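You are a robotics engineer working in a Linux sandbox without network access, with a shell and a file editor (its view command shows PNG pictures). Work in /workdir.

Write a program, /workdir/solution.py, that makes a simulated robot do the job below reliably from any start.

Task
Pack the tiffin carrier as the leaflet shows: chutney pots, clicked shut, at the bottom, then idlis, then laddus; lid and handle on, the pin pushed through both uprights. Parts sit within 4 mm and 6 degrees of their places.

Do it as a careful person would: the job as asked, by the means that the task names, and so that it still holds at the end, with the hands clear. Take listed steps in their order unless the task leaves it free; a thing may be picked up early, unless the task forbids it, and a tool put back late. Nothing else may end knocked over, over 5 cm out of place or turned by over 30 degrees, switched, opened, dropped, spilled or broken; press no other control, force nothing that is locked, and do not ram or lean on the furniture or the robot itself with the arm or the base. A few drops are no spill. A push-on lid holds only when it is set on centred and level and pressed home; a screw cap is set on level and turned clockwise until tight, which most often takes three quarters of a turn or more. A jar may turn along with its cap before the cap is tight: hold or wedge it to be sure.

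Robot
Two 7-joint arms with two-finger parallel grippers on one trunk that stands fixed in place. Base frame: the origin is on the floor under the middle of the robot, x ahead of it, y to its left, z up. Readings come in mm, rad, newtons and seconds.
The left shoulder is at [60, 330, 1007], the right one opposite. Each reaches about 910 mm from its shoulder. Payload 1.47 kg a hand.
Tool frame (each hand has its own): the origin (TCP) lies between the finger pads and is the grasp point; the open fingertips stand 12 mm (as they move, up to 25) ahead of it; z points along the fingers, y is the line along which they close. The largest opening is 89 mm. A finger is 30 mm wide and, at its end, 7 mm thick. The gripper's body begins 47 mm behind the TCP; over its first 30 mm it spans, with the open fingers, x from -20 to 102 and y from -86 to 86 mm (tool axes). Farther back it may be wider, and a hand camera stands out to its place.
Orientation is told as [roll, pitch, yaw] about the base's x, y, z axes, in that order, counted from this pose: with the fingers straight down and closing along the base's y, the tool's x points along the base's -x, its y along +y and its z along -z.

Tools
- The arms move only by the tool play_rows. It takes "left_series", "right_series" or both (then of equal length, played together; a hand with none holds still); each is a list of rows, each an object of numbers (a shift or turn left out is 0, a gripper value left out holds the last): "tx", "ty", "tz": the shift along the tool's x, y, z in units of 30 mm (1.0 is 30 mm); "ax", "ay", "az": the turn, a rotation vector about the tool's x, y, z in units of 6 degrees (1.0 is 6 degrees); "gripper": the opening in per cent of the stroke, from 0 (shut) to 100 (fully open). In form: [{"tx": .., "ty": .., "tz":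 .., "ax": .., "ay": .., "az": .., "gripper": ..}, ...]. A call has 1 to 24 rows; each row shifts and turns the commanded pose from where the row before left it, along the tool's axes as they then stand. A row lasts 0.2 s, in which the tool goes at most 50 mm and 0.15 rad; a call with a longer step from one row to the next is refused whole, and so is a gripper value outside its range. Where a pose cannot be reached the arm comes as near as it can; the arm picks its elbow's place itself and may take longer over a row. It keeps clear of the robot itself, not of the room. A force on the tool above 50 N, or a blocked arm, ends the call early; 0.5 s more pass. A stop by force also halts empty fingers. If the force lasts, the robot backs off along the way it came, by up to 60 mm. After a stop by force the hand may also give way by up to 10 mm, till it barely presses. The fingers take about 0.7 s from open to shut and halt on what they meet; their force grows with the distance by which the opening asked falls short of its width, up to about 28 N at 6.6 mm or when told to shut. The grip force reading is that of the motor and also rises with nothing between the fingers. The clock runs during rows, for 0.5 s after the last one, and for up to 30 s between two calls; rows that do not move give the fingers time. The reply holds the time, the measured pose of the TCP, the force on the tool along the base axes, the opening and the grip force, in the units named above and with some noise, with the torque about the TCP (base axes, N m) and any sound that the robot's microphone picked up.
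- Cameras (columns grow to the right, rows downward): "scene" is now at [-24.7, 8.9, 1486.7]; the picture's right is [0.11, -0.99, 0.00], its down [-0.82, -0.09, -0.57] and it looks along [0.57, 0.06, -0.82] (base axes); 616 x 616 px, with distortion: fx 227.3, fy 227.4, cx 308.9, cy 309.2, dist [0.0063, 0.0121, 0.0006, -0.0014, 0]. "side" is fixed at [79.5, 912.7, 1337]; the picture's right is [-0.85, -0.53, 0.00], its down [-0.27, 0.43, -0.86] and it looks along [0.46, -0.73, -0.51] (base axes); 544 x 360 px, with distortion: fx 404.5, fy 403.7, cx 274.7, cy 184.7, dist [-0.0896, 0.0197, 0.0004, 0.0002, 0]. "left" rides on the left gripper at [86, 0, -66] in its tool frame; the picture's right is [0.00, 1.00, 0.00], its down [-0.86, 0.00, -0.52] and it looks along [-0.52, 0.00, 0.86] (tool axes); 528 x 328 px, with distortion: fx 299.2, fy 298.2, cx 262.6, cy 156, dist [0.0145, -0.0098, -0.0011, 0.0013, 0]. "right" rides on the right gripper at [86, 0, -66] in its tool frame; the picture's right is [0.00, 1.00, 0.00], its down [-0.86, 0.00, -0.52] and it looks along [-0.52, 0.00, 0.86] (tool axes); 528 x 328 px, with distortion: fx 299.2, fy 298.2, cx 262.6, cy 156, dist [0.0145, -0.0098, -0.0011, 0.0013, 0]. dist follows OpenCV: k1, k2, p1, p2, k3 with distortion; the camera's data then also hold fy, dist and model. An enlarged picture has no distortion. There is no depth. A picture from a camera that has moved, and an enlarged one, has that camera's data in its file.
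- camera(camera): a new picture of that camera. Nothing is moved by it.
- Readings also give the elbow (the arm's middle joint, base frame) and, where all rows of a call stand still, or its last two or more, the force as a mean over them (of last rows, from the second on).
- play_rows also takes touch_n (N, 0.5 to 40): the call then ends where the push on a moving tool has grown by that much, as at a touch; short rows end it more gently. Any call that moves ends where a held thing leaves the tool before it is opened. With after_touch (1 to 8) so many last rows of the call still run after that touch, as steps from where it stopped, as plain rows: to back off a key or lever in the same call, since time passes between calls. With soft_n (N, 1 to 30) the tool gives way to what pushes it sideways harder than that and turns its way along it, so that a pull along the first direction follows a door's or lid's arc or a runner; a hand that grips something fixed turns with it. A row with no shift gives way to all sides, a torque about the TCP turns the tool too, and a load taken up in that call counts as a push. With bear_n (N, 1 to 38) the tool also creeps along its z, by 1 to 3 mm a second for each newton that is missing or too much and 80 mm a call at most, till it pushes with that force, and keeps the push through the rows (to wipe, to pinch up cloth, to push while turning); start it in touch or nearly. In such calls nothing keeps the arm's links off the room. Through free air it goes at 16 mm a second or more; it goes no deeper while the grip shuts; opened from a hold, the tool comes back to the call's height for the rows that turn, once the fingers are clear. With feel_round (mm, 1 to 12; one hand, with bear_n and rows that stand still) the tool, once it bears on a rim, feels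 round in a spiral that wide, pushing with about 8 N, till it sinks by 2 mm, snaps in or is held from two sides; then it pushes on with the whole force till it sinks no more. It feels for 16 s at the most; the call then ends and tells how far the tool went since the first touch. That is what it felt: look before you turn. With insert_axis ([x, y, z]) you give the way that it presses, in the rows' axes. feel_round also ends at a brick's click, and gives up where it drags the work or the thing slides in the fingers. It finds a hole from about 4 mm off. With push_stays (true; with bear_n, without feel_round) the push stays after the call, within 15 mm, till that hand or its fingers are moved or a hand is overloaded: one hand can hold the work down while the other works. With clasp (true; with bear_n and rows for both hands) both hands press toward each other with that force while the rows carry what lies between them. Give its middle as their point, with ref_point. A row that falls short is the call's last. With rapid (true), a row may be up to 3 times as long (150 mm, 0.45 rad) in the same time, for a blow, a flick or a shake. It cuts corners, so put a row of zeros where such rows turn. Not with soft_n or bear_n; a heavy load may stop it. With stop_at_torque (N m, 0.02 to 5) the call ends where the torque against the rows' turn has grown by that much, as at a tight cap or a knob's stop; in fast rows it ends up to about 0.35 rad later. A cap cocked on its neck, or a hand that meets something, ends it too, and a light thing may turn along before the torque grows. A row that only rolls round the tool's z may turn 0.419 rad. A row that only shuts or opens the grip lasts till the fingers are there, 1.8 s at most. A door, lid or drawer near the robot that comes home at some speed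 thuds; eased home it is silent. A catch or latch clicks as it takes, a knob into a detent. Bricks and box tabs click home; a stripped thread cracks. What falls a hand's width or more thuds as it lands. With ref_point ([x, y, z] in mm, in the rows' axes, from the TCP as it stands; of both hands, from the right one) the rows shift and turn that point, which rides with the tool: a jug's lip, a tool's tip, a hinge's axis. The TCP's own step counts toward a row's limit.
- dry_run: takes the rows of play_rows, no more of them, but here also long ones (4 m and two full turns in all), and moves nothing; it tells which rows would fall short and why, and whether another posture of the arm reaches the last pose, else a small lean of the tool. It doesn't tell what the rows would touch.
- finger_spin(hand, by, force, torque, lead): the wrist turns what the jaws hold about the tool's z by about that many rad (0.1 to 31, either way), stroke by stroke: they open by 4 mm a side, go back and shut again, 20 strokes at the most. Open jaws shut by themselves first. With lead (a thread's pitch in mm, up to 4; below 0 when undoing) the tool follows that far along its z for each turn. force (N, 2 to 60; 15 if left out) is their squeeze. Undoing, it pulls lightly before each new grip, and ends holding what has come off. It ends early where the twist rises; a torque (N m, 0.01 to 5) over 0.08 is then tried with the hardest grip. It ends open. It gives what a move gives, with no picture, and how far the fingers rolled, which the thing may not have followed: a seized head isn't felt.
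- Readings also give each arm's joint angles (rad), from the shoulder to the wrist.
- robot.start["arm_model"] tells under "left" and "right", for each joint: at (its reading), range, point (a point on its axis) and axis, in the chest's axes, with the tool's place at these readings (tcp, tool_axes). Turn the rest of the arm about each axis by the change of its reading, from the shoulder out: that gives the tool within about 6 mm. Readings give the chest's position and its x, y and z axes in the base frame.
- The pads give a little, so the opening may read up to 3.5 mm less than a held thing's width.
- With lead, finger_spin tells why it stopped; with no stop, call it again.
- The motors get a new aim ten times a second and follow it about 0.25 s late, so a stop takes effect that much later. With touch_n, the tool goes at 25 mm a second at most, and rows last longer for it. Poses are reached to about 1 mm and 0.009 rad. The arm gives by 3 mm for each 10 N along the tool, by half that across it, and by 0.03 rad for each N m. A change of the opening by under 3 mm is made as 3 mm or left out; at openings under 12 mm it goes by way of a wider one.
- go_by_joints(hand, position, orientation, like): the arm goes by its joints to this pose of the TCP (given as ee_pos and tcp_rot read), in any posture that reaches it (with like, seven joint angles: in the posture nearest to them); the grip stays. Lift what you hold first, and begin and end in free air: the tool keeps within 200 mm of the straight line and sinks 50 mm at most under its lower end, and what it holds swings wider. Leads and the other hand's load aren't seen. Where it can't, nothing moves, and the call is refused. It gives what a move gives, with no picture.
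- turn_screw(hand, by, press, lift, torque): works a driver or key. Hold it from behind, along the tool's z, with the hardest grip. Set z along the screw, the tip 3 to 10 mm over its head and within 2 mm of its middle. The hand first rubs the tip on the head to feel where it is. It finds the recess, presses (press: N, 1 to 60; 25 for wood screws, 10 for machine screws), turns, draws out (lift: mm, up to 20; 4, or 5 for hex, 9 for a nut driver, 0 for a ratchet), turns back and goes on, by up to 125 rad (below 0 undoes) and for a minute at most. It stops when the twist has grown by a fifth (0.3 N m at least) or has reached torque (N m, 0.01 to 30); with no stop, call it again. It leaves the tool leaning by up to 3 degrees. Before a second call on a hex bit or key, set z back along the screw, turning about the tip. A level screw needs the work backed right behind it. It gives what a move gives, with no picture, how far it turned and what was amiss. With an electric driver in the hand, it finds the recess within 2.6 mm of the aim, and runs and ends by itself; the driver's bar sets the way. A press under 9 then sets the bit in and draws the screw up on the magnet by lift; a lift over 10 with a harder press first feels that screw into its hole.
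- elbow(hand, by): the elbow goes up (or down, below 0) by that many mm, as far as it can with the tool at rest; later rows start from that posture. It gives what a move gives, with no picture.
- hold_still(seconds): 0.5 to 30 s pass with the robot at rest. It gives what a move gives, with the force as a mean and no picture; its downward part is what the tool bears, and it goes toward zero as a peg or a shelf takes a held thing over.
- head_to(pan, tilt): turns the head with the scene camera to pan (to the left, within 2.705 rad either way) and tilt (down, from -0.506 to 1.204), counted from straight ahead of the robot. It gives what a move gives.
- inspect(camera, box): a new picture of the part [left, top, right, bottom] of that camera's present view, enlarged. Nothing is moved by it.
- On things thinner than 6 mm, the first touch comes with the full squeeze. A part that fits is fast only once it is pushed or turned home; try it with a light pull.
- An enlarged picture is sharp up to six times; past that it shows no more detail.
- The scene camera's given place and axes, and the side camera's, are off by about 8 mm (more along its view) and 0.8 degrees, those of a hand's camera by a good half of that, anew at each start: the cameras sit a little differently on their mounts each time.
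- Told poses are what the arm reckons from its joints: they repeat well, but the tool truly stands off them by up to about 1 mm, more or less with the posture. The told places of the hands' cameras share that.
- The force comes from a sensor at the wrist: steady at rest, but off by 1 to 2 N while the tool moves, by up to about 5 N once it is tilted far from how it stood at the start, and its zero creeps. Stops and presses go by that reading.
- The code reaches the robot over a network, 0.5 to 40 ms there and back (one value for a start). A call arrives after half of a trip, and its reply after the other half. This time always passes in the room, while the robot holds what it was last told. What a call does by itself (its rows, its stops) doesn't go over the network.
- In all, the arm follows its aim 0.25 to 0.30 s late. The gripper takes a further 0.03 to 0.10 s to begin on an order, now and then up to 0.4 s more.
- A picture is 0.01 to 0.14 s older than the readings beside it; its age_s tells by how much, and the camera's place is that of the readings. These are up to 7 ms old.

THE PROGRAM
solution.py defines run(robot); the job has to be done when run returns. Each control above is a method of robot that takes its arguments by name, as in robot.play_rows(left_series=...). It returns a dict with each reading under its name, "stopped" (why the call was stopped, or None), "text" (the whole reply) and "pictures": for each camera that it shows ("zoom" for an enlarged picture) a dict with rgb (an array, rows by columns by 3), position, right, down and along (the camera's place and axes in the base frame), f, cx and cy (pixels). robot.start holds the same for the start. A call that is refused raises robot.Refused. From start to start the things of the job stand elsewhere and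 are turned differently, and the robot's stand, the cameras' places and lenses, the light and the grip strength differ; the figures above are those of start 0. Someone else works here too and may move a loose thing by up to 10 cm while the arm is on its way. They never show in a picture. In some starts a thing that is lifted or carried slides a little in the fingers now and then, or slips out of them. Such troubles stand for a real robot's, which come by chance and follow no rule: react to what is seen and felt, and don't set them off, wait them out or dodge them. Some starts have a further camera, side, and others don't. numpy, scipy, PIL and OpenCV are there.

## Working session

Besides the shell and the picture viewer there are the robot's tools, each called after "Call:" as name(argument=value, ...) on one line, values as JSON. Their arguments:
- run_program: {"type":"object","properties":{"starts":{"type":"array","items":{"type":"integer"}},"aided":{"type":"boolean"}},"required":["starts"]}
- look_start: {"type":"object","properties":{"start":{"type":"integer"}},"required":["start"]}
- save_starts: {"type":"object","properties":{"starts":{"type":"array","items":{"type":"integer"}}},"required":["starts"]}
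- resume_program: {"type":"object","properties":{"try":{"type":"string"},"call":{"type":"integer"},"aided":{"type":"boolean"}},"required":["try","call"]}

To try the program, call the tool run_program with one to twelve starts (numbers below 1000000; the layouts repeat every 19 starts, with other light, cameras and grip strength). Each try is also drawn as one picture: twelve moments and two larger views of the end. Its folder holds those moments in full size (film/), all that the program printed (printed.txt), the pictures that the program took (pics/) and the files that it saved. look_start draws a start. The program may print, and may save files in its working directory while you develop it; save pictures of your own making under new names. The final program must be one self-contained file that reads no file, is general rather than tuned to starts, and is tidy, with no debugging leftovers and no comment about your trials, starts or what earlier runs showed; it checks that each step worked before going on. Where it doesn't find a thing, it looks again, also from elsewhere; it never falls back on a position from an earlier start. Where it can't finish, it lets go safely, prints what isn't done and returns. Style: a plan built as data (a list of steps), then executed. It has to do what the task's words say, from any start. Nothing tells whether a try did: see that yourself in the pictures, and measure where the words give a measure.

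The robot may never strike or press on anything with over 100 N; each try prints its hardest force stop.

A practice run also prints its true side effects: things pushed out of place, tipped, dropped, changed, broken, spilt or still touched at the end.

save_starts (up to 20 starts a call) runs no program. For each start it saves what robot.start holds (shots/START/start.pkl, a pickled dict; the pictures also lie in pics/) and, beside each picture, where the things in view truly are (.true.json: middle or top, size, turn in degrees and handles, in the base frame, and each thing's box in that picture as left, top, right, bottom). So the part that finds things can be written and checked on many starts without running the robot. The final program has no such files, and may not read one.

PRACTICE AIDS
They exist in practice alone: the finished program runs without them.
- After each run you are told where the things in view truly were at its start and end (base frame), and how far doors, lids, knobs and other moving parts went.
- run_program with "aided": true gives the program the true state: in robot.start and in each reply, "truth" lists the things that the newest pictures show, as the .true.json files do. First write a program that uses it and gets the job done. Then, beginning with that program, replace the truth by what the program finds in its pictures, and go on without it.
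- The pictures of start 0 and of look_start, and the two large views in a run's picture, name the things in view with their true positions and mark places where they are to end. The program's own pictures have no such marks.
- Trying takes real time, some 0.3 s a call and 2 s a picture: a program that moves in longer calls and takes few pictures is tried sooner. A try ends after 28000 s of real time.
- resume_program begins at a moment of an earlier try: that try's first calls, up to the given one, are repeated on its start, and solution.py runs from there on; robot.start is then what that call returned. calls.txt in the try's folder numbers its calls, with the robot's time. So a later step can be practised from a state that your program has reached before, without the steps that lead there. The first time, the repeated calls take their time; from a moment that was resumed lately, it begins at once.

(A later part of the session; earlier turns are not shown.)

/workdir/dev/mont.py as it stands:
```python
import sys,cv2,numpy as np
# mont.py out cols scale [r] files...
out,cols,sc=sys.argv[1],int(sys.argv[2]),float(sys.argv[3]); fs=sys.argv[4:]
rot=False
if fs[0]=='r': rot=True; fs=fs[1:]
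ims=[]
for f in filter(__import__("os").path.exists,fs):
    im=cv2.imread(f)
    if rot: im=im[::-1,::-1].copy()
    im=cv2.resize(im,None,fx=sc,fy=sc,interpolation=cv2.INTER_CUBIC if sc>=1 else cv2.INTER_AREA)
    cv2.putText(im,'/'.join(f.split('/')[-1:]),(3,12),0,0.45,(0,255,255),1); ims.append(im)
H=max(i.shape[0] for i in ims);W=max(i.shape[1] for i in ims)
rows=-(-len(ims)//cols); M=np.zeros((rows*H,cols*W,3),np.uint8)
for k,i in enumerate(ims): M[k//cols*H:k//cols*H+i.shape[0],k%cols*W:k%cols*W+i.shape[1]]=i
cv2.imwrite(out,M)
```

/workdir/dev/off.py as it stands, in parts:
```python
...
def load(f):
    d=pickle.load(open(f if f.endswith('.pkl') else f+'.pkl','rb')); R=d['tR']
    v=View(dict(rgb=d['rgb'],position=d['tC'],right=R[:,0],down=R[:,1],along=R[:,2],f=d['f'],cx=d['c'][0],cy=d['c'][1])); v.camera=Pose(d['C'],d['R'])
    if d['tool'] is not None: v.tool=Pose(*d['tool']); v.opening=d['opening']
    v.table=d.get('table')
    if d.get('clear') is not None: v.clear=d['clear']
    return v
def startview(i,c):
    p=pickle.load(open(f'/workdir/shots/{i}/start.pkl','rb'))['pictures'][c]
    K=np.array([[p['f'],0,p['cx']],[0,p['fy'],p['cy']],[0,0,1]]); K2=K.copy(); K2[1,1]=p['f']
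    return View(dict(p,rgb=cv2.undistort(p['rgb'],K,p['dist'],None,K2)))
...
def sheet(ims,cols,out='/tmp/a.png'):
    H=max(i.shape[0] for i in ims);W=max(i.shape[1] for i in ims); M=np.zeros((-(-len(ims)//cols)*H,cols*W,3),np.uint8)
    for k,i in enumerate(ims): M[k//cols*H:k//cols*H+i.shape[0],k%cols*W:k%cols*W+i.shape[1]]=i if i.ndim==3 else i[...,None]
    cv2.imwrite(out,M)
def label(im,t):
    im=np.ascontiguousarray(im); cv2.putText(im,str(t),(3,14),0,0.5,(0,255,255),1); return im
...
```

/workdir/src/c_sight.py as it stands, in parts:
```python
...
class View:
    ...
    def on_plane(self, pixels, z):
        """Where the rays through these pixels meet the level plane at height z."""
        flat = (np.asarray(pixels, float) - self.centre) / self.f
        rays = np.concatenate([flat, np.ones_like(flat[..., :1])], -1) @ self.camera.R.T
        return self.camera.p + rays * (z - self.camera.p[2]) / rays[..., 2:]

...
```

View /workdir/runs/024_start19/film.png

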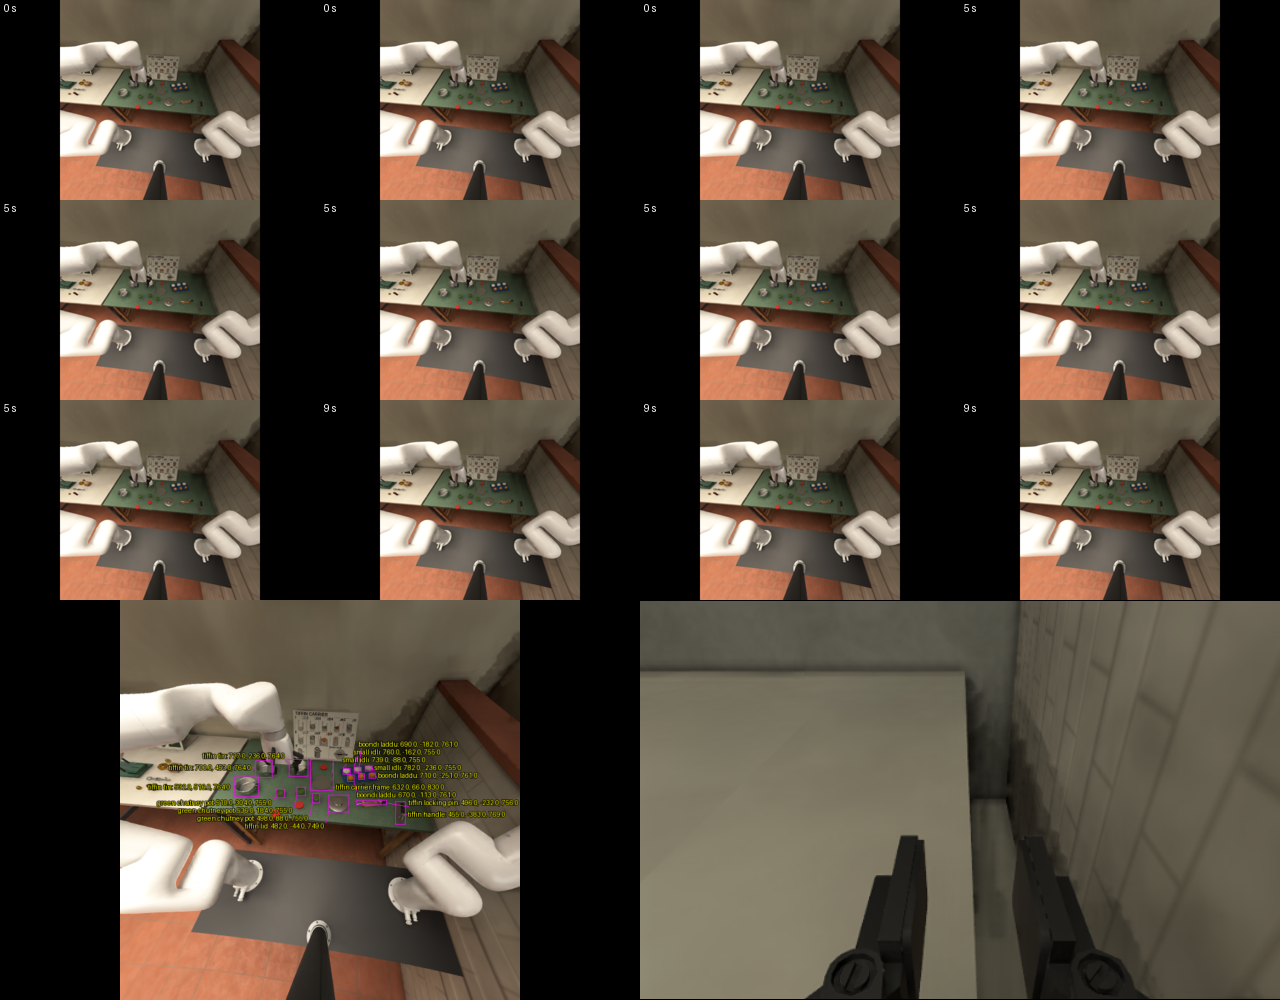

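```bash
cd /workdir; ls shots; python3 - <<'E'
import pickle,glob,numpy as np
np.set_printoptions(precision=0,suppress=True,linewidth=200)
for f in sorted(glob.glob('shots/*/start.pkl'),key=lambda f:int(f.split('/')[1])):
    s=pickle.load(open(f,'rb'))
    print(f.split('/')[1],'L',np.array(s['left_ee_pos']),np.degrees(s['left_tcp_rot']),np.array(s['left_elbow']),'R',np.array(s['right_ee_pos']),np.degrees(s['right_tcp_rot']),np.array(s['right_elbow']),np.degrees(s['right_joint angles']))
E
cat runs/024_start19/calls.txt | head -5; ls runs/024_start19 runs/024_start19/pics; sed -n 3p runs/024_start19/log.txt
```

```text
0
1
10
11
12
13
14
15
16
17
18
2
3
4
5
6
7
8
9
0 L [ 403.  226. 1066.] [ 0.  0. -0.] [   8.  387. 1294.] R [ 375. -576. 1172.] [ 0.  0. -0.] [  53. -328. 1305.] [-36. -12.  -2.  95.  -0.  97. 142.]
1 L [ 388.  253. 1075.] [ 0. -0.  0.] [  70.  522. 1234.] R [ 380. -734. 1063.] [ 0. -0.  0.] [ 117. -399. 1291.] [-48.   7.  -4.  92.   1.  80. 128.]
2 L [ 376.  270. 1098.] [ 0. -0. -0.] [ -20.  416. 1281.] R [ 460.  -52. 1002.] [-0.  0.  0.] [ 113. -295. 1298.] [  30.    2.    5.  109.   -0.   69. -145.]
3 L [ 448.  292. 1004.] [0. 0. 0.] [  56.  458. 1276.] R [ 491.  -92. 1010.] [0. 0. 0.] [ 120. -301. 1297.] [  14.    3.   15.  106.   -1.   71. -151.]
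4 L [ 472.  250. 1003.] [ 0. -0.  0.] [ 102.  462. 1270.] R [ 425. -184. 1011.] [0. 0. 0.] [  85. -440. 1282.] [  82.  -28.  -50.  125.  -22.   74. -139.]
5 L [ 429.  174. 1031.] [0. 0. 0.] [  45.  359. 1303.] R [ 434. -160. 1024.] [0. 0. 0.] [  91. -413. 1291.] [  83.  -22.  -50.  121.  -17.   74. -141.]
6 L [ 426.  181. 1043.] [0. 0. 0.] [  40.  364. 1302.] R [ 436. -156. 1013.] [0. 0. 0.] [  92. -407. 1293.] [  83.  -21.  -51.  122.  -17.   72. -141.]
7 L [ 400.  232. 1063.] [0. 0. 0.] [  56.  479. 1265.] R [ 383.  -83. 1092.] [0. 0. 0.] [  50. -348. 1304.] [  45.  -14.   -6.  111.   -1.   83. -141.]
8 L [ 380.  264. 1104.] [0. 0. 0.] [  12.  461. 1270.] R [ 389. -557. 1186.] [-0.  0.  0.] [  61. -324. 1305.] [-41. -11.   5.  92.   1.  99. 144.]
9 L [ 472.  251. 1004.] [ 0. -0.  0.] [ 101.  463. 1270.] R [ 356. -165. 1103.] [0. 0. 0.] [  33. -435. 1284.] [  64.  -30.  -25.  120.  -12.   88. -138.]
10 L [ 408.  217. 1093.] [ 0. -0. -0.] [  16.  379. 1297.] R [ 494. -203.  994.] [-0.  0.  0.] [ 141. -441. 1271.] [ 104.  -28.  -76.  116.  -29.   74. -141.]
11 L [ 424.  185. 1077.] [0. 0. 0.] [  37.  364. 1302.] R [ 418. -199. 1087.] [0. 0. 0.] [  78. -451. 1278.] [  81.  -30.  -46.  115.  -21.   87. -140.]
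12 L [ 426.  182. 1062.] [0. 0. 0.] [  39.  364. 1302.] R [ 427. -179. 1006.] [0. 0. 0.] [  87. -435. 1284.] [  82.  -26.  -51.  126.  -21.   73. -139.]
13 L [ 452.  315. 1031.] [0. 0. 0.] [  37.  417. 1291.] R [ 501.  -94. 1040.] [ 0.  0. -0.] [ 127. -302. 1296.] [   7.    4.   22.  100.   -1.   76. -151.]
14 L [ 372.  276. 1079.] [0. 0. 0.] [  18.  500. 1248.] R [460. -50. 994.] [0. 0. 0.] [ 115. -294. 1297.] [  27.    3.    8.  109.   -0.   68. -145.]
15 L [ 488.  126. 1028.] [0. 0. 0.] [ 103.  309. 1301.] R [ 590. -258.  997.] [0. 0. 0.] [ 213. -457. 1229.] [ -55.   40.   85.   95.  -40.   83. -145.]
16 L [483. 229. 996.] [-0. -0.  0.] [ 115.  444. 1276.] R [ 379. -572. 1186.] [0. 0. 0.] [  62. -324. 1305.] [-44. -11.   6.  92.   1.  99. 142.]
17 L [ 405.  224. 1043.] [0. 0. 0.] [  10.  387. 1295.] R [ 461. -244. 1005.] [-0. -0. -0.] [ 106. -480. 1260.] [  90.  -35.  -63.  122.  -32.   78. -141.]
18 L [ 391.  247. 1092.] [0. 0. 0.] [  -6.  393. 1290.] R [ 430. -172. 1035.] [0. 0. 0.] [  87. -427. 1287.] [  82.  -25.  -50.  120.  -19.   77. -140.]
1 1.2 s play_rows
2 2.9 s play_rows
3 3.6 s play_rows
4 4.5 s play_rows
5 5.2 s play_rows
runs/024_start19:
calls.txt
film
film.png
log.txt
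pics
printed.txt
solution.py
v

runs/024_start19/pics:
000_left.json
000_left.png
000_right.json
000_right.png
000_scene.json
000_scene.png
000_side.json
000_side.png
2 play r 8  t 2.9 [ 414.7 -841.3 1110. ] [-0.2 -0.4 -0.6] F [0.  0.1 0.2] w 29.5 0.1 ['right hand out of reach, approached as far as the arm can: row 5 (row 5: th', 'the right upper arm leant on something, up to 81 N', 'hardest press of base, trunk or arm so far: 41 N', 'stops so far: 1', 'stopped in row 6 (right hand): the arm was blocked (upper arm on something ']
```

```bash
cd /workdir; python3 dev/mont.py /tmp/a.png 2 1.3 runs/024_start19/pics/000_scene.png runs/024_start19/pics/000_side.png; cat runs/024_start19/pics/000_scene.json; cat runs/024_start19/pics/000_side.json
```

```text
{"position": [-24.5, 9.2, 1487.0], "right": [0.118, -0.993, 0.0], "down": [-0.8136, -0.0967, -0.5733], "along": [0.5693, 0.0676, -0.8194], "f": 234.3, "cx": 308.9, "cy": 309.2, "fy": 234.3, "dist": [0.0063, 0.0121, 0.0006, -0.0014, 0], "model": "radial", "age_s": 0.038}{"position": [326.3, 932.0, 1398.7], "right": [-0.9613, -0.2755, 0.0], "down": [-0.1685, 0.588, -0.7911], "along": [0.218, -0.7605, -0.6117], "f": 344.7, "cx": 274.7, "cy": 184.7, "fy": 344.0, "dist": [-0.0896, 0.0197, 0.0004, 0.0002, 0], "model": "radial", "age_s": 0.071}
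```

View /tmp/a.png

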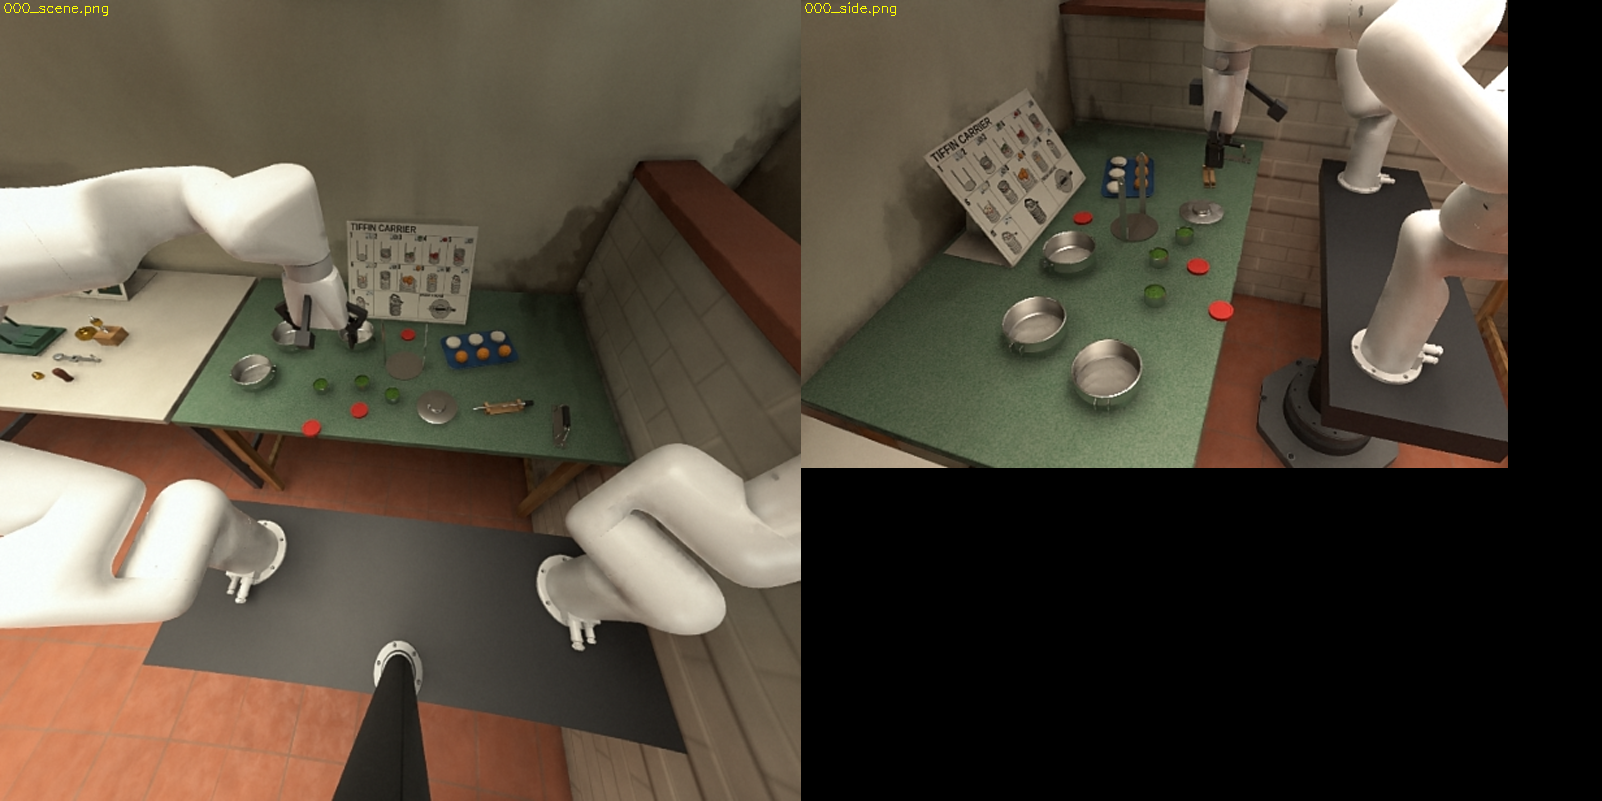

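Call:
save_starts(starts=[19,38,57,76,95,39,58,77,96,46,65,84,103,54,73,92,111,40,41,42])

```text
shots/19: start.pkl, pics/000_scene.true.json, pics/000_right.true.json, pics/000_left.true.json, pics/000_side.true.json
shots/38: start.pkl, pics/000_scene.true.json, pics/000_right.true.json, pics/000_left.true.json, pics/000_side.true.json
shots/57: start.pkl, pics/000_scene.true.json, pics/000_right.true.json, pics/000_left.true.json, pics/000_side.true.json
shots/76: start.pkl, pics/000_scene.true.json, pics/000_right.true.json, pics/000_left.true.json, pics/000_side.true.json
shots/95: start.pkl, pics/000_scene.true.json, pics/000_right.true.json, pics/000_left.true.json, pics/000_side.true.json
shots/39: start.pkl, pics/000_scene.true.json, pics/000_right.true.json, pics/000_left.true.json, pics/000_side.true.json
shots/58: start.pkl, pics/000_scene.true.json, pics/000_right.true.json, pics/000_left.true.json, pics/000_side.true.json
shots/77: start.pkl, pics/000_scene.true.json, pics/000_right.true.json, pics/000_left.true.json, pics/000_side.true.json
shots/96: start.pkl, pics/000_scene.true.json, pics/000_right.true.json, pics/000_left.true.json, pics/000_side.true.json
shots/46: start.pkl, pics/000_scene.true.json, pics/000_right.true.json, pics/000_left.true.json, pics/000_side.true.json
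shots/65: start.pkl, pics/000_scene.true.json, pics/000_right.true.json, pics/000_left.true.json, pics/000_side.true.json
shots/84: start.pkl, pics/000_scene.true.json, pics/000_right.true.json, pics/000_left.true.json, pics/000_side.true.json
shots/103: start.pkl, pics/000_scene.true.json, pics/000_right.true.json, pics/000_left.true.json, pics/000_side.true.json
shots/54: start.pkl, pics/000_scene.true.json, pics/000_right.true.json, pics/000_left.true.json, pics/000_side.true.json
shots/73: start.pkl, pics/000_scene.true.json, pics/000_right.true.json, pics/000_left.true.json, pics/000_side.true.json
shots/92: start.pkl, pics/000_scene.true.json, pics/000_right.true.json, pics/000_left.true.json, pics/000_side.true.json
shots/111: start.pkl, pics/000_scene.true.json, pics/000_right.true.json, pics/000_left.true.json, pics/000_side.true.json
shots/40: start.pkl, pics/000_scene.true.json, pics/000_right.true.json, pics/000_left.true.json, pics/000_side.true.json
shots/41: start.pkl, pics/000_scene.true.json, pics/000_right.true.json, pics/000_left.true.json, pics/000_side.true.json
shots/42: start.pkl, pics/000_scene.true.json, pics/000_right.true.json, pics/000_left.true.json, pics/000_side.true.json
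```

Call:
save_starts(starts=[43,44,45,47,48,49,50,51,52,53,55,56,59,60,61,62,63,64,66,67])

```text
shots/43: start.pkl, pics/000_scene.true.json, pics/000_right.true.json, pics/000_left.true.json, pics/000_side.true.json
shots/44: start.pkl, pics/000_scene.true.json, pics/000_right.true.json, pics/000_left.true.json, pics/000_side.true.json
shots/45: start.pkl, pics/000_scene.true.json, pics/000_right.true.json, pics/000_left.true.json, pics/000_side.true.json
shots/47: start.pkl, pics/000_scene.true.json, pics/000_right.true.json, pics/000_left.true.json, pics/000_side.true.json
shots/48: start.pkl, pics/000_scene.true.json, pics/000_right.true.json, pics/000_left.true.json, pics/000_side.true.json
shots/49: start.pkl, pics/000_scene.true.json, pics/000_right.true.json, pics/000_left.true.json, pics/000_side.true.json
shots/50: start.pkl, pics/000_scene.true.json, pics/000_right.true.json, pics/000_left.true.json, pics/000_side.true.json
shots/51: start.pkl, pics/000_scene.true.json, pics/000_right.true.json, pics/000_left.true.json, pics/000_side.true.json
shots/52: start.pkl, pics/000_scene.true.json, pics/000_right.true.json, pics/000_left.true.json, pics/000_side.true.json
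shots/53: start.pkl, pics/000_scene.true.json, pics/000_right.true.json, pics/000_left.true.json, pics/000_side.true.json
shots/55: start.pkl, pics/000_scene.true.json, pics/000_right.true.json, pics/000_left.true.json, pics/000_side.true.json
shots/56: start.pkl, pics/000_scene.true.json, pics/000_right.true.json, pics/000_left.true.json, pics/000_side.true.json
shots/59: start.pkl, pics/000_scene.true.json, pics/000_right.true.json, pics/000_left.true.json, pics/000_side.true.json
shots/60: start.pkl, pics/000_scene.true.json, pics/000_right.true.json, pics/000_left.true.json, pics/000_side.true.json
shots/61: start.pkl, pics/000_scene.true.json, pics/000_right.true.json, pics/000_left.true.json, pics/000_side.true.json
shots/62: start.pkl, pics/000_scene.true.json, pics/000_right.true.json, pics/000_left.true.json, pics/000_side.true.json
shots/63: start.pkl, pics/000_scene.true.json, pics/000_right.true.json, pics/000_left.true.json, pics/000_side.true.json
shots/64: start.pkl, pics/000_scene.true.json, pics/000_right.true.json, pics/000_left.true.json, pics/000_side.true.json
shots/66: start.pkl, pics/000_scene.true.json, pics/000_right.true.json, pics/000_left.true.json, pics/000_side.true.json
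shots/67: start.pkl, pics/000_scene.true.json, pics/000_right.true.json, pics/000_left.true.json, pics/000_side.true.json
```

```bash
cd /workdir; python3 - <<'E'
import pickle,glob,numpy as np
np.set_printoptions(precision=0,suppress=True,linewidth=200)
L=[]
for f in glob.glob('shots/*/start.pkl'):
    s=pickle.load(open(f,'rb')); n=int(f.split('/')[1]); L.append((n%19,n,s))
for l,n,s in sorted(L,key=lambda a:a[:2]):
    if n>18 or l in(0,1,8,16): print(l,n,'L',np.array(s['left_ee_pos']),'R',np.array(s['right_ee_pos']),np.array(s['right_elbow']),np.degrees(s['right_joint angles']),np.array(s['chest position']))
print(s['arm_model']['right'])
E
```

```text
0 0 L [ 403.  226. 1066.] R [ 375. -576. 1172.] [  53. -328. 1305.] [-36. -12.  -2.  95.  -0.  97. 142.] [   0.    0. 1007.]
0 19 L [ 420.  197. 1047.] R [ 416. -841.  998.] [ 180. -486. 1231.] [-50.  31.  -7.  69.   4.  80. 123.] [   0.   -0. 1007.]
0 38 L [ 422.  189. 1039.] R [ 356. -754. 1119.] [ 125. -404. 1288.] [-39.  10. -18.  81.   3.  90. 123.] [   0.   -0. 1007.]
0 57 L [ 386.  255. 1068.] R [ 436. -155. 1008.] [  93. -405. 1293.] [  83.  -20.  -52.  122.  -17.   71. -141.] [  -0.   -0. 1007.]
0 76 L [ 418.  197. 1049.] R [ 439. -147. 1064.] [  97. -402. 1293.] [  87.  -20.  -51.  113.  -16.   81. -140.] [  -0.   -0. 1007.]
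0 95 L [ 355.  165. 1092.] R [ 416. -841. 1001.] [ 177. -488. 1231.] [-52.  31.  -4.  69.   2.  80. 124.] [  -0.   -0. 1007.]
1 1 L [ 388.  253. 1075.] R [ 380. -734. 1063.] [ 117. -399. 1291.] [-48.   7.  -4.  92.   1.  80. 128.] [  -0.   -0. 1007.]
1 39 L [ 404.  225. 1038.] R [ 437. -154. 1031.] [  92. -404. 1294.] [  83.  -20.  -50.  119.  -16.   75. -141.] [   0.    0. 1007.]
1 58 L [ 462.  268. 1010.] R [ 374. -116. 1067.] [  34. -373. 1300.] [  47.  -20.  -11.  120.   -4.   80. -142.] [  -0.   -0. 1007.]
1 77 L [ 377.  268. 1104.] R [ 444. -132. 1039.] [  76. -347. 1304.] [  55.  -10.  -25.  115.   -5.   74. -149.] [  -0.    0. 1007.]
1 96 L [ 430.  245. 1020.] R [ 371. -126. 1076.] [  45. -400. 1296.] [  61.  -23.  -23.  120.   -9.   82. -138.] [  -0.    0. 1007.]
2 40 L [474. 313. 999.] R [ 452.  -99. 1004.] [  87. -313. 1303.] [  26.   -4.    4.  115.    0.   69. -150.] [  -0.   -0. 1007.]
2 59 L [ 383.  259. 1089.] R [ 446. -127. 1015.] [  74. -333. 1304.] [  42.   -8.  -14.  118.   -2.   70. -150.] [   0.    0. 1007.]
3 41 L [ 505.  359. 1018.] R [ 382.  -86. 1090.] [  48. -351. 1304.] [  45.  -14.   -7.  112.   -2.   83. -141.] [  -0.   -0. 1007.]
3 60 L [ 458.  355. 1046.] R [ 454.  -92. 1044.] [  87. -312. 1303.] [  26.   -4.    5.  109.    0.   75. -149.] [  -0.   -0. 1007.]
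4 42 L [ 439.  146. 1066.] R [ 356. -600. 1193.] [  58. -333. 1305.] [-37. -10.  -5.  90.  -1. 100. 138.] [  -0.    0. 1007.]
4 61 L [ 425.  183. 1016.] R [ 409. -216. 1030.] [  71. -477. 1265.] [  79.  -36.  -47.  127.  -26.   80. -138.] [  -0.   -0. 1007.]
5 43 L [ 434.  161. 1055.] R [ 439. -145. 1045.] [  93. -395. 1296.] [  83.  -19.  -50.  116.  -14.   77. -142.] [   0.    0. 1007.]
5 62 L [ 428.  177. 1040.] R [ 573. -293. 1011.] [ 191. -479. 1229.] [ 116.  -41.  -88.   98.  -41.   85. -147.] [   0.    0. 1007.]
6 44 L [ 469.  257. 1004.] R [ 418. -197. 1060.] [  79. -455. 1277.] [  81.  -31.  -47.  120.  -22.   83. -139.] [   0.    0. 1007.]
6 63 L [ 414.  207. 1087.] R [ 435. -158. 1013.] [  92. -409. 1292.] [  83.  -21.  -51.  122.  -17.   72. -141.] [   0.   -0. 1007.]
7 45 L [ 419.  197. 1044.] R [453. -96. 995.] [  90. -310. 1303.] [  25.   -3.    6.  116.    0.   67. -149.] [   0.   -0. 1007.]
7 64 L [ 421.  193. 1041.] R [ 381.  -89. 1063.] [  46. -354. 1303.] [  45.  -15.   -7.  117.   -2.   78. -141.] [   0.   -0. 1007.]
8 8 L [ 380.  264. 1104.] R [ 389. -557. 1186.] [  61. -324. 1305.] [-41. -11.   5.  92.   1.  99. 144.] [  -0.    0. 1007.]
8 46 L [ 399.  234. 1095.] R [ 390. -557. 1185.] [  71. -311. 1304.] [-60. -12.  21.  92.   4.  99. 141.] [   0.   -0. 1007.]
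8 65 L [446. 285. 999.] R [ 446. -122. 1044.] [  75. -333. 1304.] [  43.   -8.  -14.  113.   -2.   75. -150.] [   0.    0. 1007.]
8 84 L [ 390.  250. 1104.] R [ 505.  -79. 1091.] [ 141. -297. 1292.] [   9.    7.   23.   89.   -3.   85. -149.] [  -0.   -0. 1007.]
8 103 L [ 349.  177. 1104.] R [ 379. -736. 1063.] [ 117. -399. 1291.] [-48.   7.  -4.  92.   1.  80. 128.] [   0.    0. 1007.]
9 47 L [ 430.  171. 1051.] R [ 370. -583. 1178.] [  54. -329. 1305.] [-35. -11.  -3.  94.  -1.  97. 141.] [   0.   -0. 1007.]
9 66 L [ 428.  177. 1058.] R [ 366. -139. 1103.] [  35. -403. 1294.] [  58.  -24.  -20.  116.   -8.   87. -140.] [   0.    0. 1007.]
10 48 L [488. 218. 996.] R [ 430. -171. 1049.] [  91. -430. 1286.] [  85.  -26.  -50.  118.  -20.   80. -139.] [  -0.   -0. 1007.]
10 67 L [ 427.  179. 1064.] R [ 431. -169. 1013.] [  89. -423. 1288.] [  83.  -24.  -51.  123.  -19.   73. -140.] [   0.    0. 1007.]
11 49 L [441. 140. 994.] R [ 342. -886. 1013.] [ 153. -504. 1230.] [-61.  31.  -3.  67.   2.  82. 116.] [  -0.    0. 1007.]
12 50 L [ 423.  187. 1012.] R [ 429. -174. 1053.] [  90. -433. 1285.] [  84.  -26.  -50.  118.  -20.   81. -139.] [  -0.    0. 1007.]
13 51 L [ 389.  250. 1065.] R [ 379.  -97. 1096.] [  44. -358. 1303.] [  46.  -16.   -8.  112.   -2.   84. -142.] [   0.   -0. 1007.]
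14 52 L [ 390.  250. 1099.] R [ 379.  -98. 1102.] [  44. -358. 1303.] [  46.  -16.   -9.  111.   -2.   85. -142.] [  -0.    0. 1007.]
15 53 L [ 427.  178. 1044.] R [ 498. -317. 1008.] [  87. -427. 1287.] [  77.  -22.  -66.  117.  -21.   73. -161.] [   0.   -0. 1007.]
16 16 L [483. 229. 996.] R [ 379. -572. 1186.] [  62. -324. 1305.] [-44. -11.   6.  92.   1.  99. 142.] [  -0.   -0. 1007.]
16 54 L [451. 206. 994.] R [ 380. -572. 1187.] [  62. -324. 1305.] [-44. -11.   6.  92.   1.  99. 142.] [   0.   -0. 1007.]
16 73 L [ 412.  211. 1021.] R [ 441. -141. 1015.] [  95. -388. 1297.] [  83.  -17.  -51.  120.  -14.   72. -142.] [   0.   -0. 1007.]
16 92 L [ 405.  223. 1068.] R [ 424. -836.  997.] [ 175. -489. 1231.] [-54.  31.  -0.  70.   0.  79. 126.] [   0.    0. 1007.]
16 111 L [ 417.  201. 1088.] R [ 435. -160. 1048.] [  95. -419. 1289.] [  86.  -23.  -51.  117.  -18.   79. -139.] [  -0.   -0. 1007.]
17 55 L [ 415.  204. 1041.] R [ 423. -188. 1027.] [  82. -445. 1281.] [  81.  -29.  -49.  124.  -22.   77. -139.] [  -0.   -0. 1007.]
18 56 L [ 424.  187. 1080.] R [ 383.  -82. 1069.] [  50. -350. 1304.] [  46.  -14.   -7.  115.   -2.   79. -141.] [  -0.   -0. 1007.]
{'at': [0.80058, -0.24714, -0.12741, 2.00538, -0.03176, 1.3816, -2.45847], 'range': [[-3.05433, 3.05433], [-2.02458, 2.05949], [-3.05433, 3.05433], [-0.05236, 3.15905], [-3.05433, 3.05433], [-1.65806, 3.10669], [-3.05433, 3.05433]], 'point': [[60.0, -330.0, 0.0], [60.0, -330.0, 0.0], [10.1, -381.5, 284.1], [50.0, -349.9, 296.8], [323.8, -130.3, 308.5], [323.8, -130.3, 308.5], [382.8, -82.3, 211.5]], 'axis': [[0.0, 0.0, 1.0], [-0.7178, 0.6963, 0.0], [-0.1704, -0.1756, 0.9696], [-0.6262, 0.7791, 0.0311], [0.7618, 0.6199, -0.1882], [-0.6311, 0.7757, 0.0], [0.0, -0.0001, -1.0]], 'slides': [False, False, False, False,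 False, False, False], 'tcp': [382.8, -82.3, 61.7], 'tool_axes': [[-1.0, 0.0, 0.0], [0.0, 1.0, -0.0001], [0.0, -0.0001, -1.0]]}
```

```bash
cd /workdir; cat > /tmp/w1.py <<'E'
exec(open('/workdir/dev/off.py').read())
ims=[]
for n in (19,49,1,42,92,38):
    v=startview(n,'scene'); 
    im=cv2.resize(np.clip(v.rgb[80:400,380:616,::-1]*1.5,0,255).astype(np.uint8),None,fx=2,fy=2,interpolation=cv2.INTER_CUBIC)
    ims.append(label(im,n))
sheet(ims,3)
E
python3 /tmp/w1.py; python3 dev/mont.py /tmp/b.png 3 0.9 shots/{49,1,42,92,38,103}/pics/000_side.png shots/{49,1,42,92,38,103}/pics/000_right.png
```

```text
(no output)
```

View /tmp/a.png

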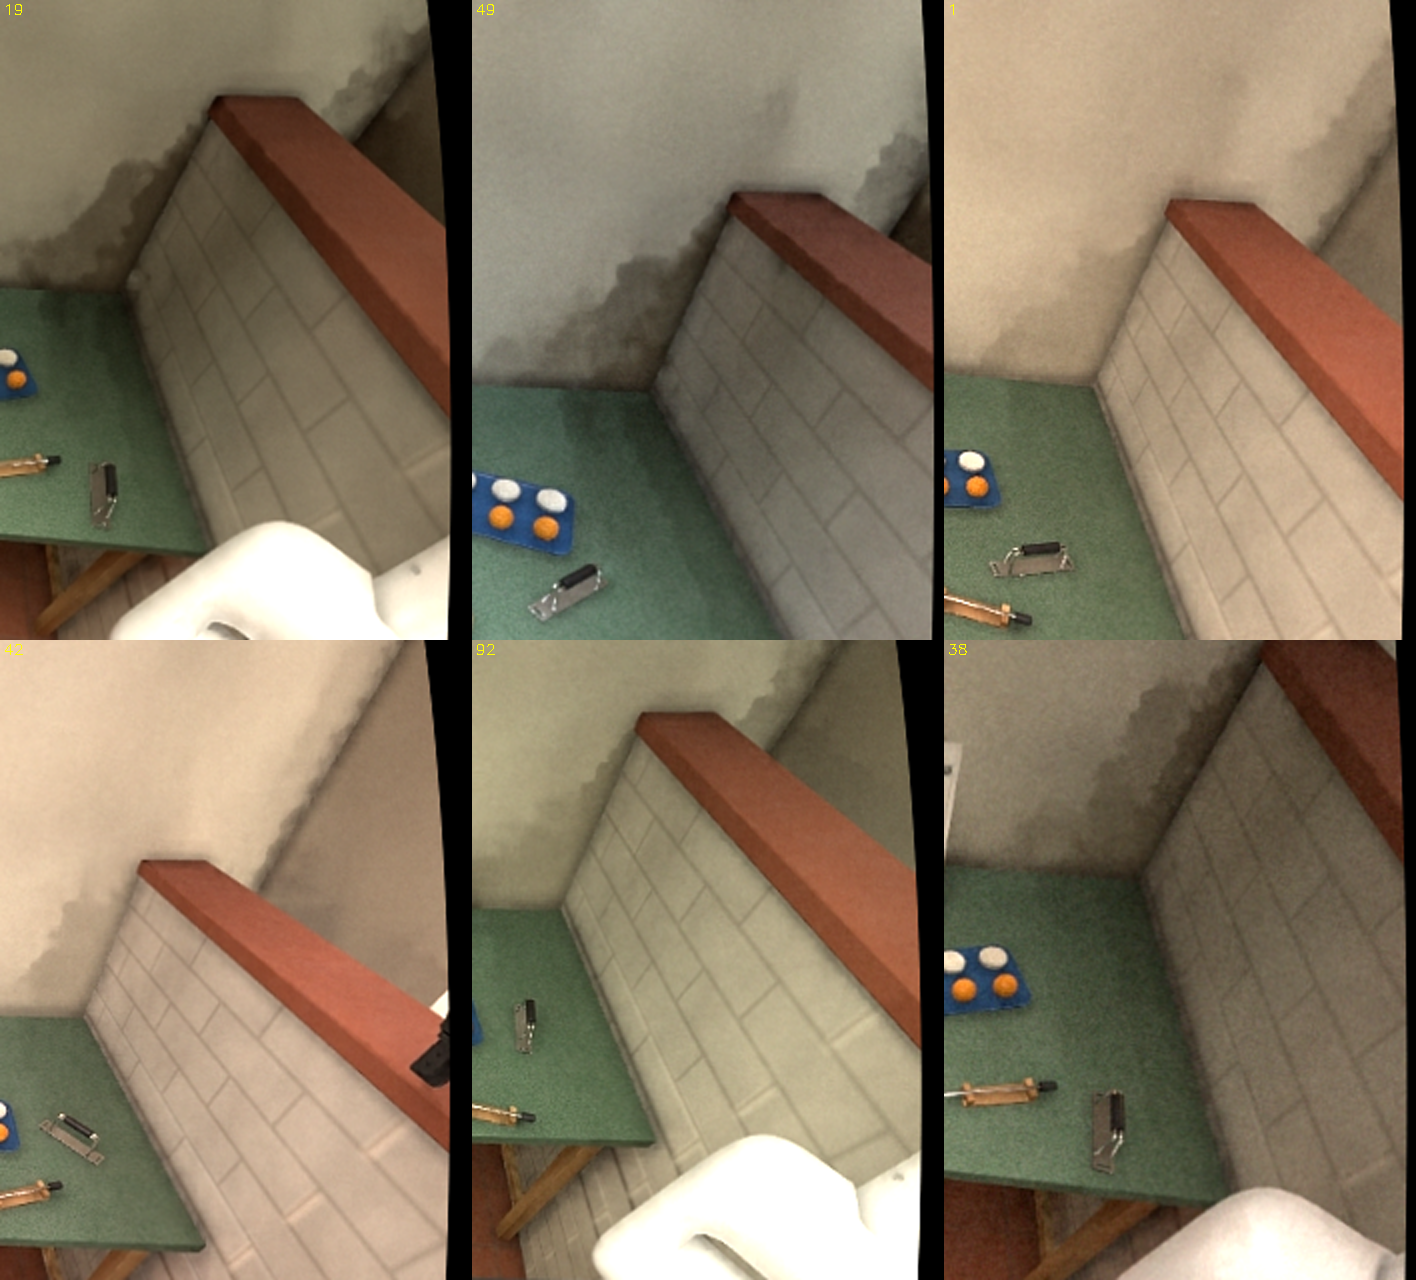

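View /tmp/b.png

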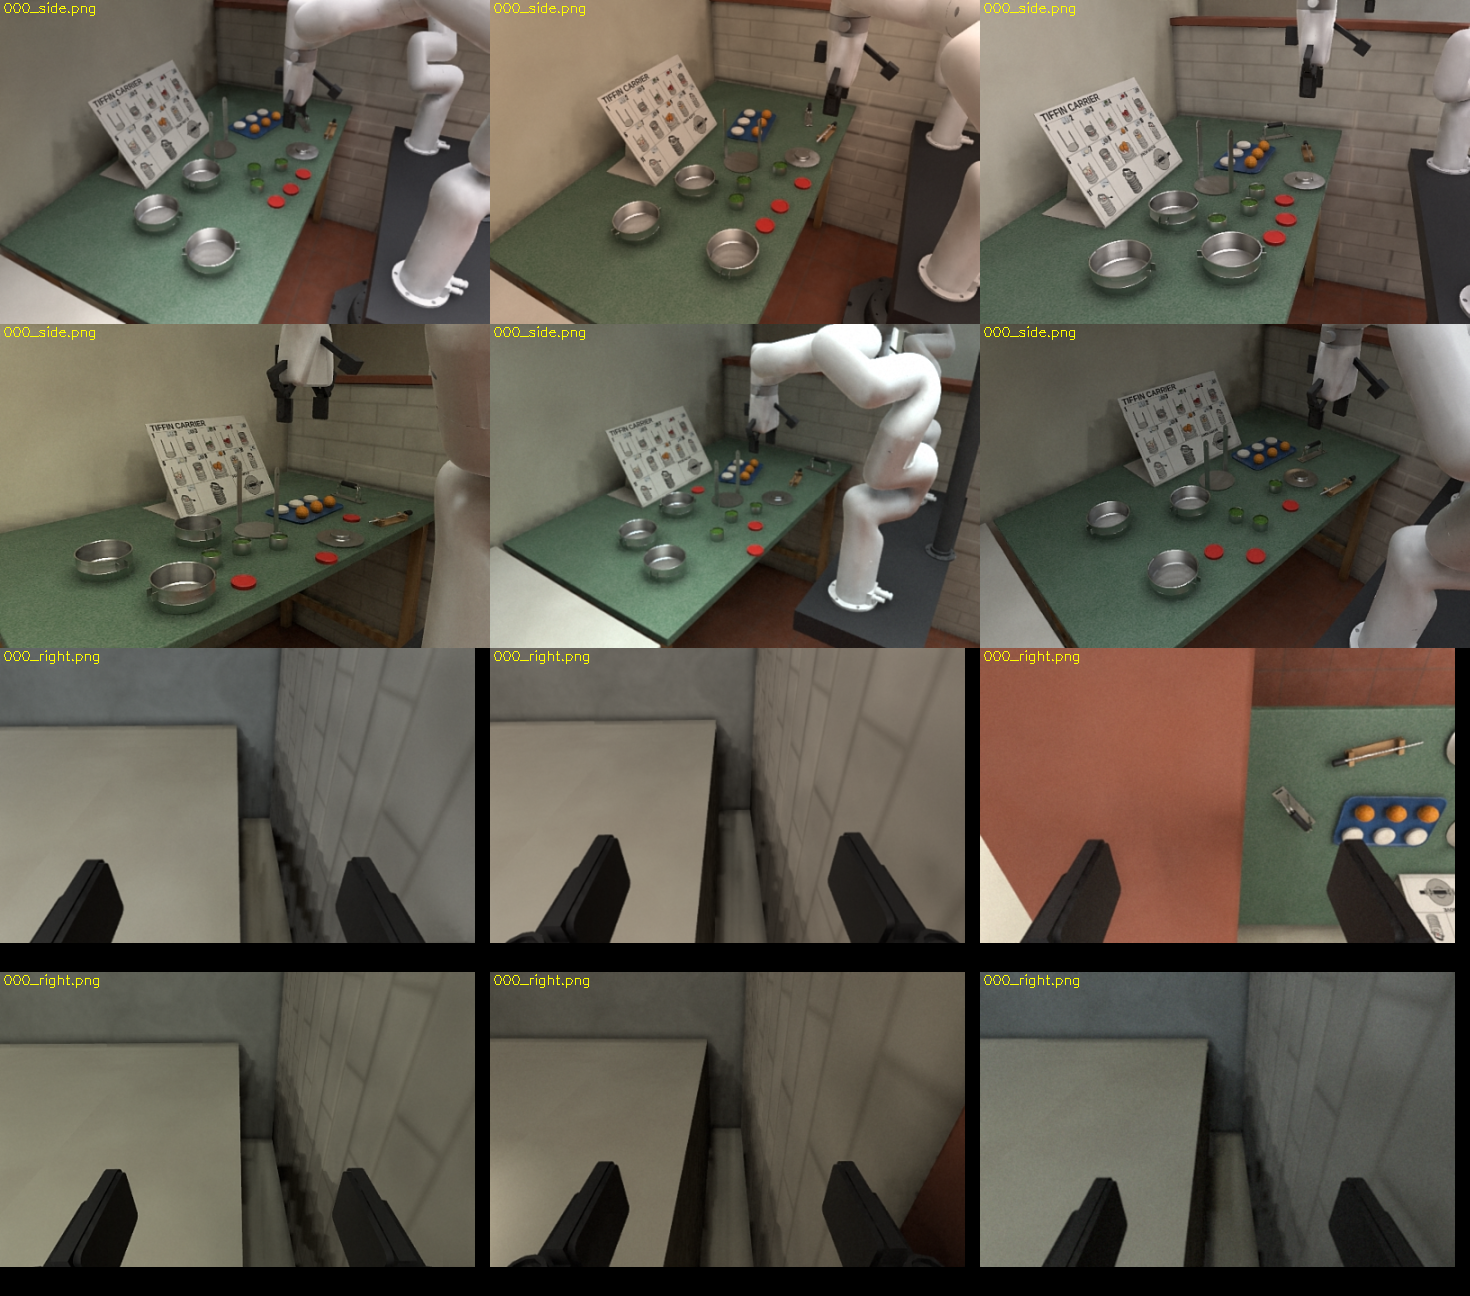

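```bash
cd /workdir; cat > /tmp/w2.py <<'E'
exec(open('/workdir/dev/off.py').read())
D={19:((0,0),(128,293),(217,97),(297,98),(445,232),(200,552)),49:((472,0),(652,392),(735,193),(820,194),(932,266),(775,636)),1:((944,0),(1094,386),(1172,200),(1255,205),(1402,330),(1183,636)),42:((0,640),(86,1017),(143,860),(206,861),(440,1018),(204,1245)),92:((472,640),(562,910),(642,714),(716,713),(912,868),(652,1139))}
for n,(o,*P) in D.items():
    v=startview(n,'scene'); P=(np.array(P)-o+.5)/2-.5+[380,80]
    c=v.on_plane(P[0],740); c2=v.on_plane(P[4],740)
    def onx(p,x):
        q=v.on_plane(p,0.); d=q-v.camera.p; return v.camera.p+d*(x-v.camera.p[0])/d[0]
    a,b=onx(P[1],c[0]+10),onx(P[2],c[0]+10)
    s=pickle.load(open(f'/workdir/shots/{n}/start.pkl','rb'))
    print(n,'corner',c,c2,'TL',a,'TR',b,'near',v.on_plane(P[3],b[2]),'hand',s['right_ee_pos'])
E
python3 /tmp/w2.py; python3 - <<'E'
import pickle,numpy as np
s=pickle.load(open('/workdir/shots/19/start.pkl','rb')); print(s['arm_model']['right'])
E
```

```text
19 corner [1096.8 -560.   740. ] [ 370.7 -531.6  740. ] TL [1106.8 -533.5 1156.2] TR [1106.8 -672.8 1159.8] near [ 646.5 -672.6 1159.8] hand [416.2, -841.3, 997.6]
49 corner [1107.1 -612.   740. ] [ 497.3 -600.   740. ] TL [1117.1 -603.2 1161.8] TR [1117.1 -743.9 1164.3] near [ 824.3 -742.6 1164.3] hand [341.9, -885.7, 1012.7]
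1 corner [1136.9 -471.4  740. ] [ 495.9 -474.8  740. ] TL [1146.9 -466.9 1150.2] TR [1146.9 -606.8 1149.7] near [ 708.1 -607.6 1149.7] hand [380.0, -734.5, 1063.4]
42 corner [1141.5 -603.8  740. ] [ 424.3 -595.   740. ] TL [1151.5 -592.6 1159.7] TR [1151.5 -733.2 1159.6] near [ 525.9 -729.5 1159.6] hand [356.0, -599.7, 1193.3]
92 corner [1151.7 -575.   740. ] [ 428.5 -572.8  740. ] TL [1161.7 -560.5 1166.2] TR [1161.7 -702.9 1169.8] near [ 589.6 -710.7 1169.8] hand [423.9, -835.8, 997.1]
{'at': [-0.88191, 0.54507, -0.12043, 1.21178, 0.06231, 1.38841, 2.14675], 'range': [[-3.05433, 3.05433], [-2.02458, 2.05949], [-3.05433, 3.05433], [-0.05236, 3.15905], [-3.05433, 3.05433], [-1.65806, 3.10669], [-3.05433, 3.05433]], 'point': [[60.0, -330.0, 0.0], [60.0, -330.0, 0.0], [156.6, -447.3, 250.5], [180.0, -485.7, 223.5], [374.8, -777.6, 237.4], [374.8, -777.6, 237.4], [416.0, -841.4, 140.4]], 'axis': [[0.0, 0.0, 1.0], [0.7719, 0.6357, 0.0], [0.3296, -0.4003, 0.8551], [0.8316, 0.5518, -0.0623], [0.5343, -0.8256, -0.1816], [0.8395, 0.5434, -0.001], [-0.0009, -0.0004, -1.0]], 'slides': [False, False, False, False, False, False, False], 'tcp': [415.9, -841.5, -9.4], 'tool_axes': [[-1.0, 0.0015, 0.0009], [0.0015, 1.0, -0.0004], [-0.0009, -0.0004, -1.0]]}
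```

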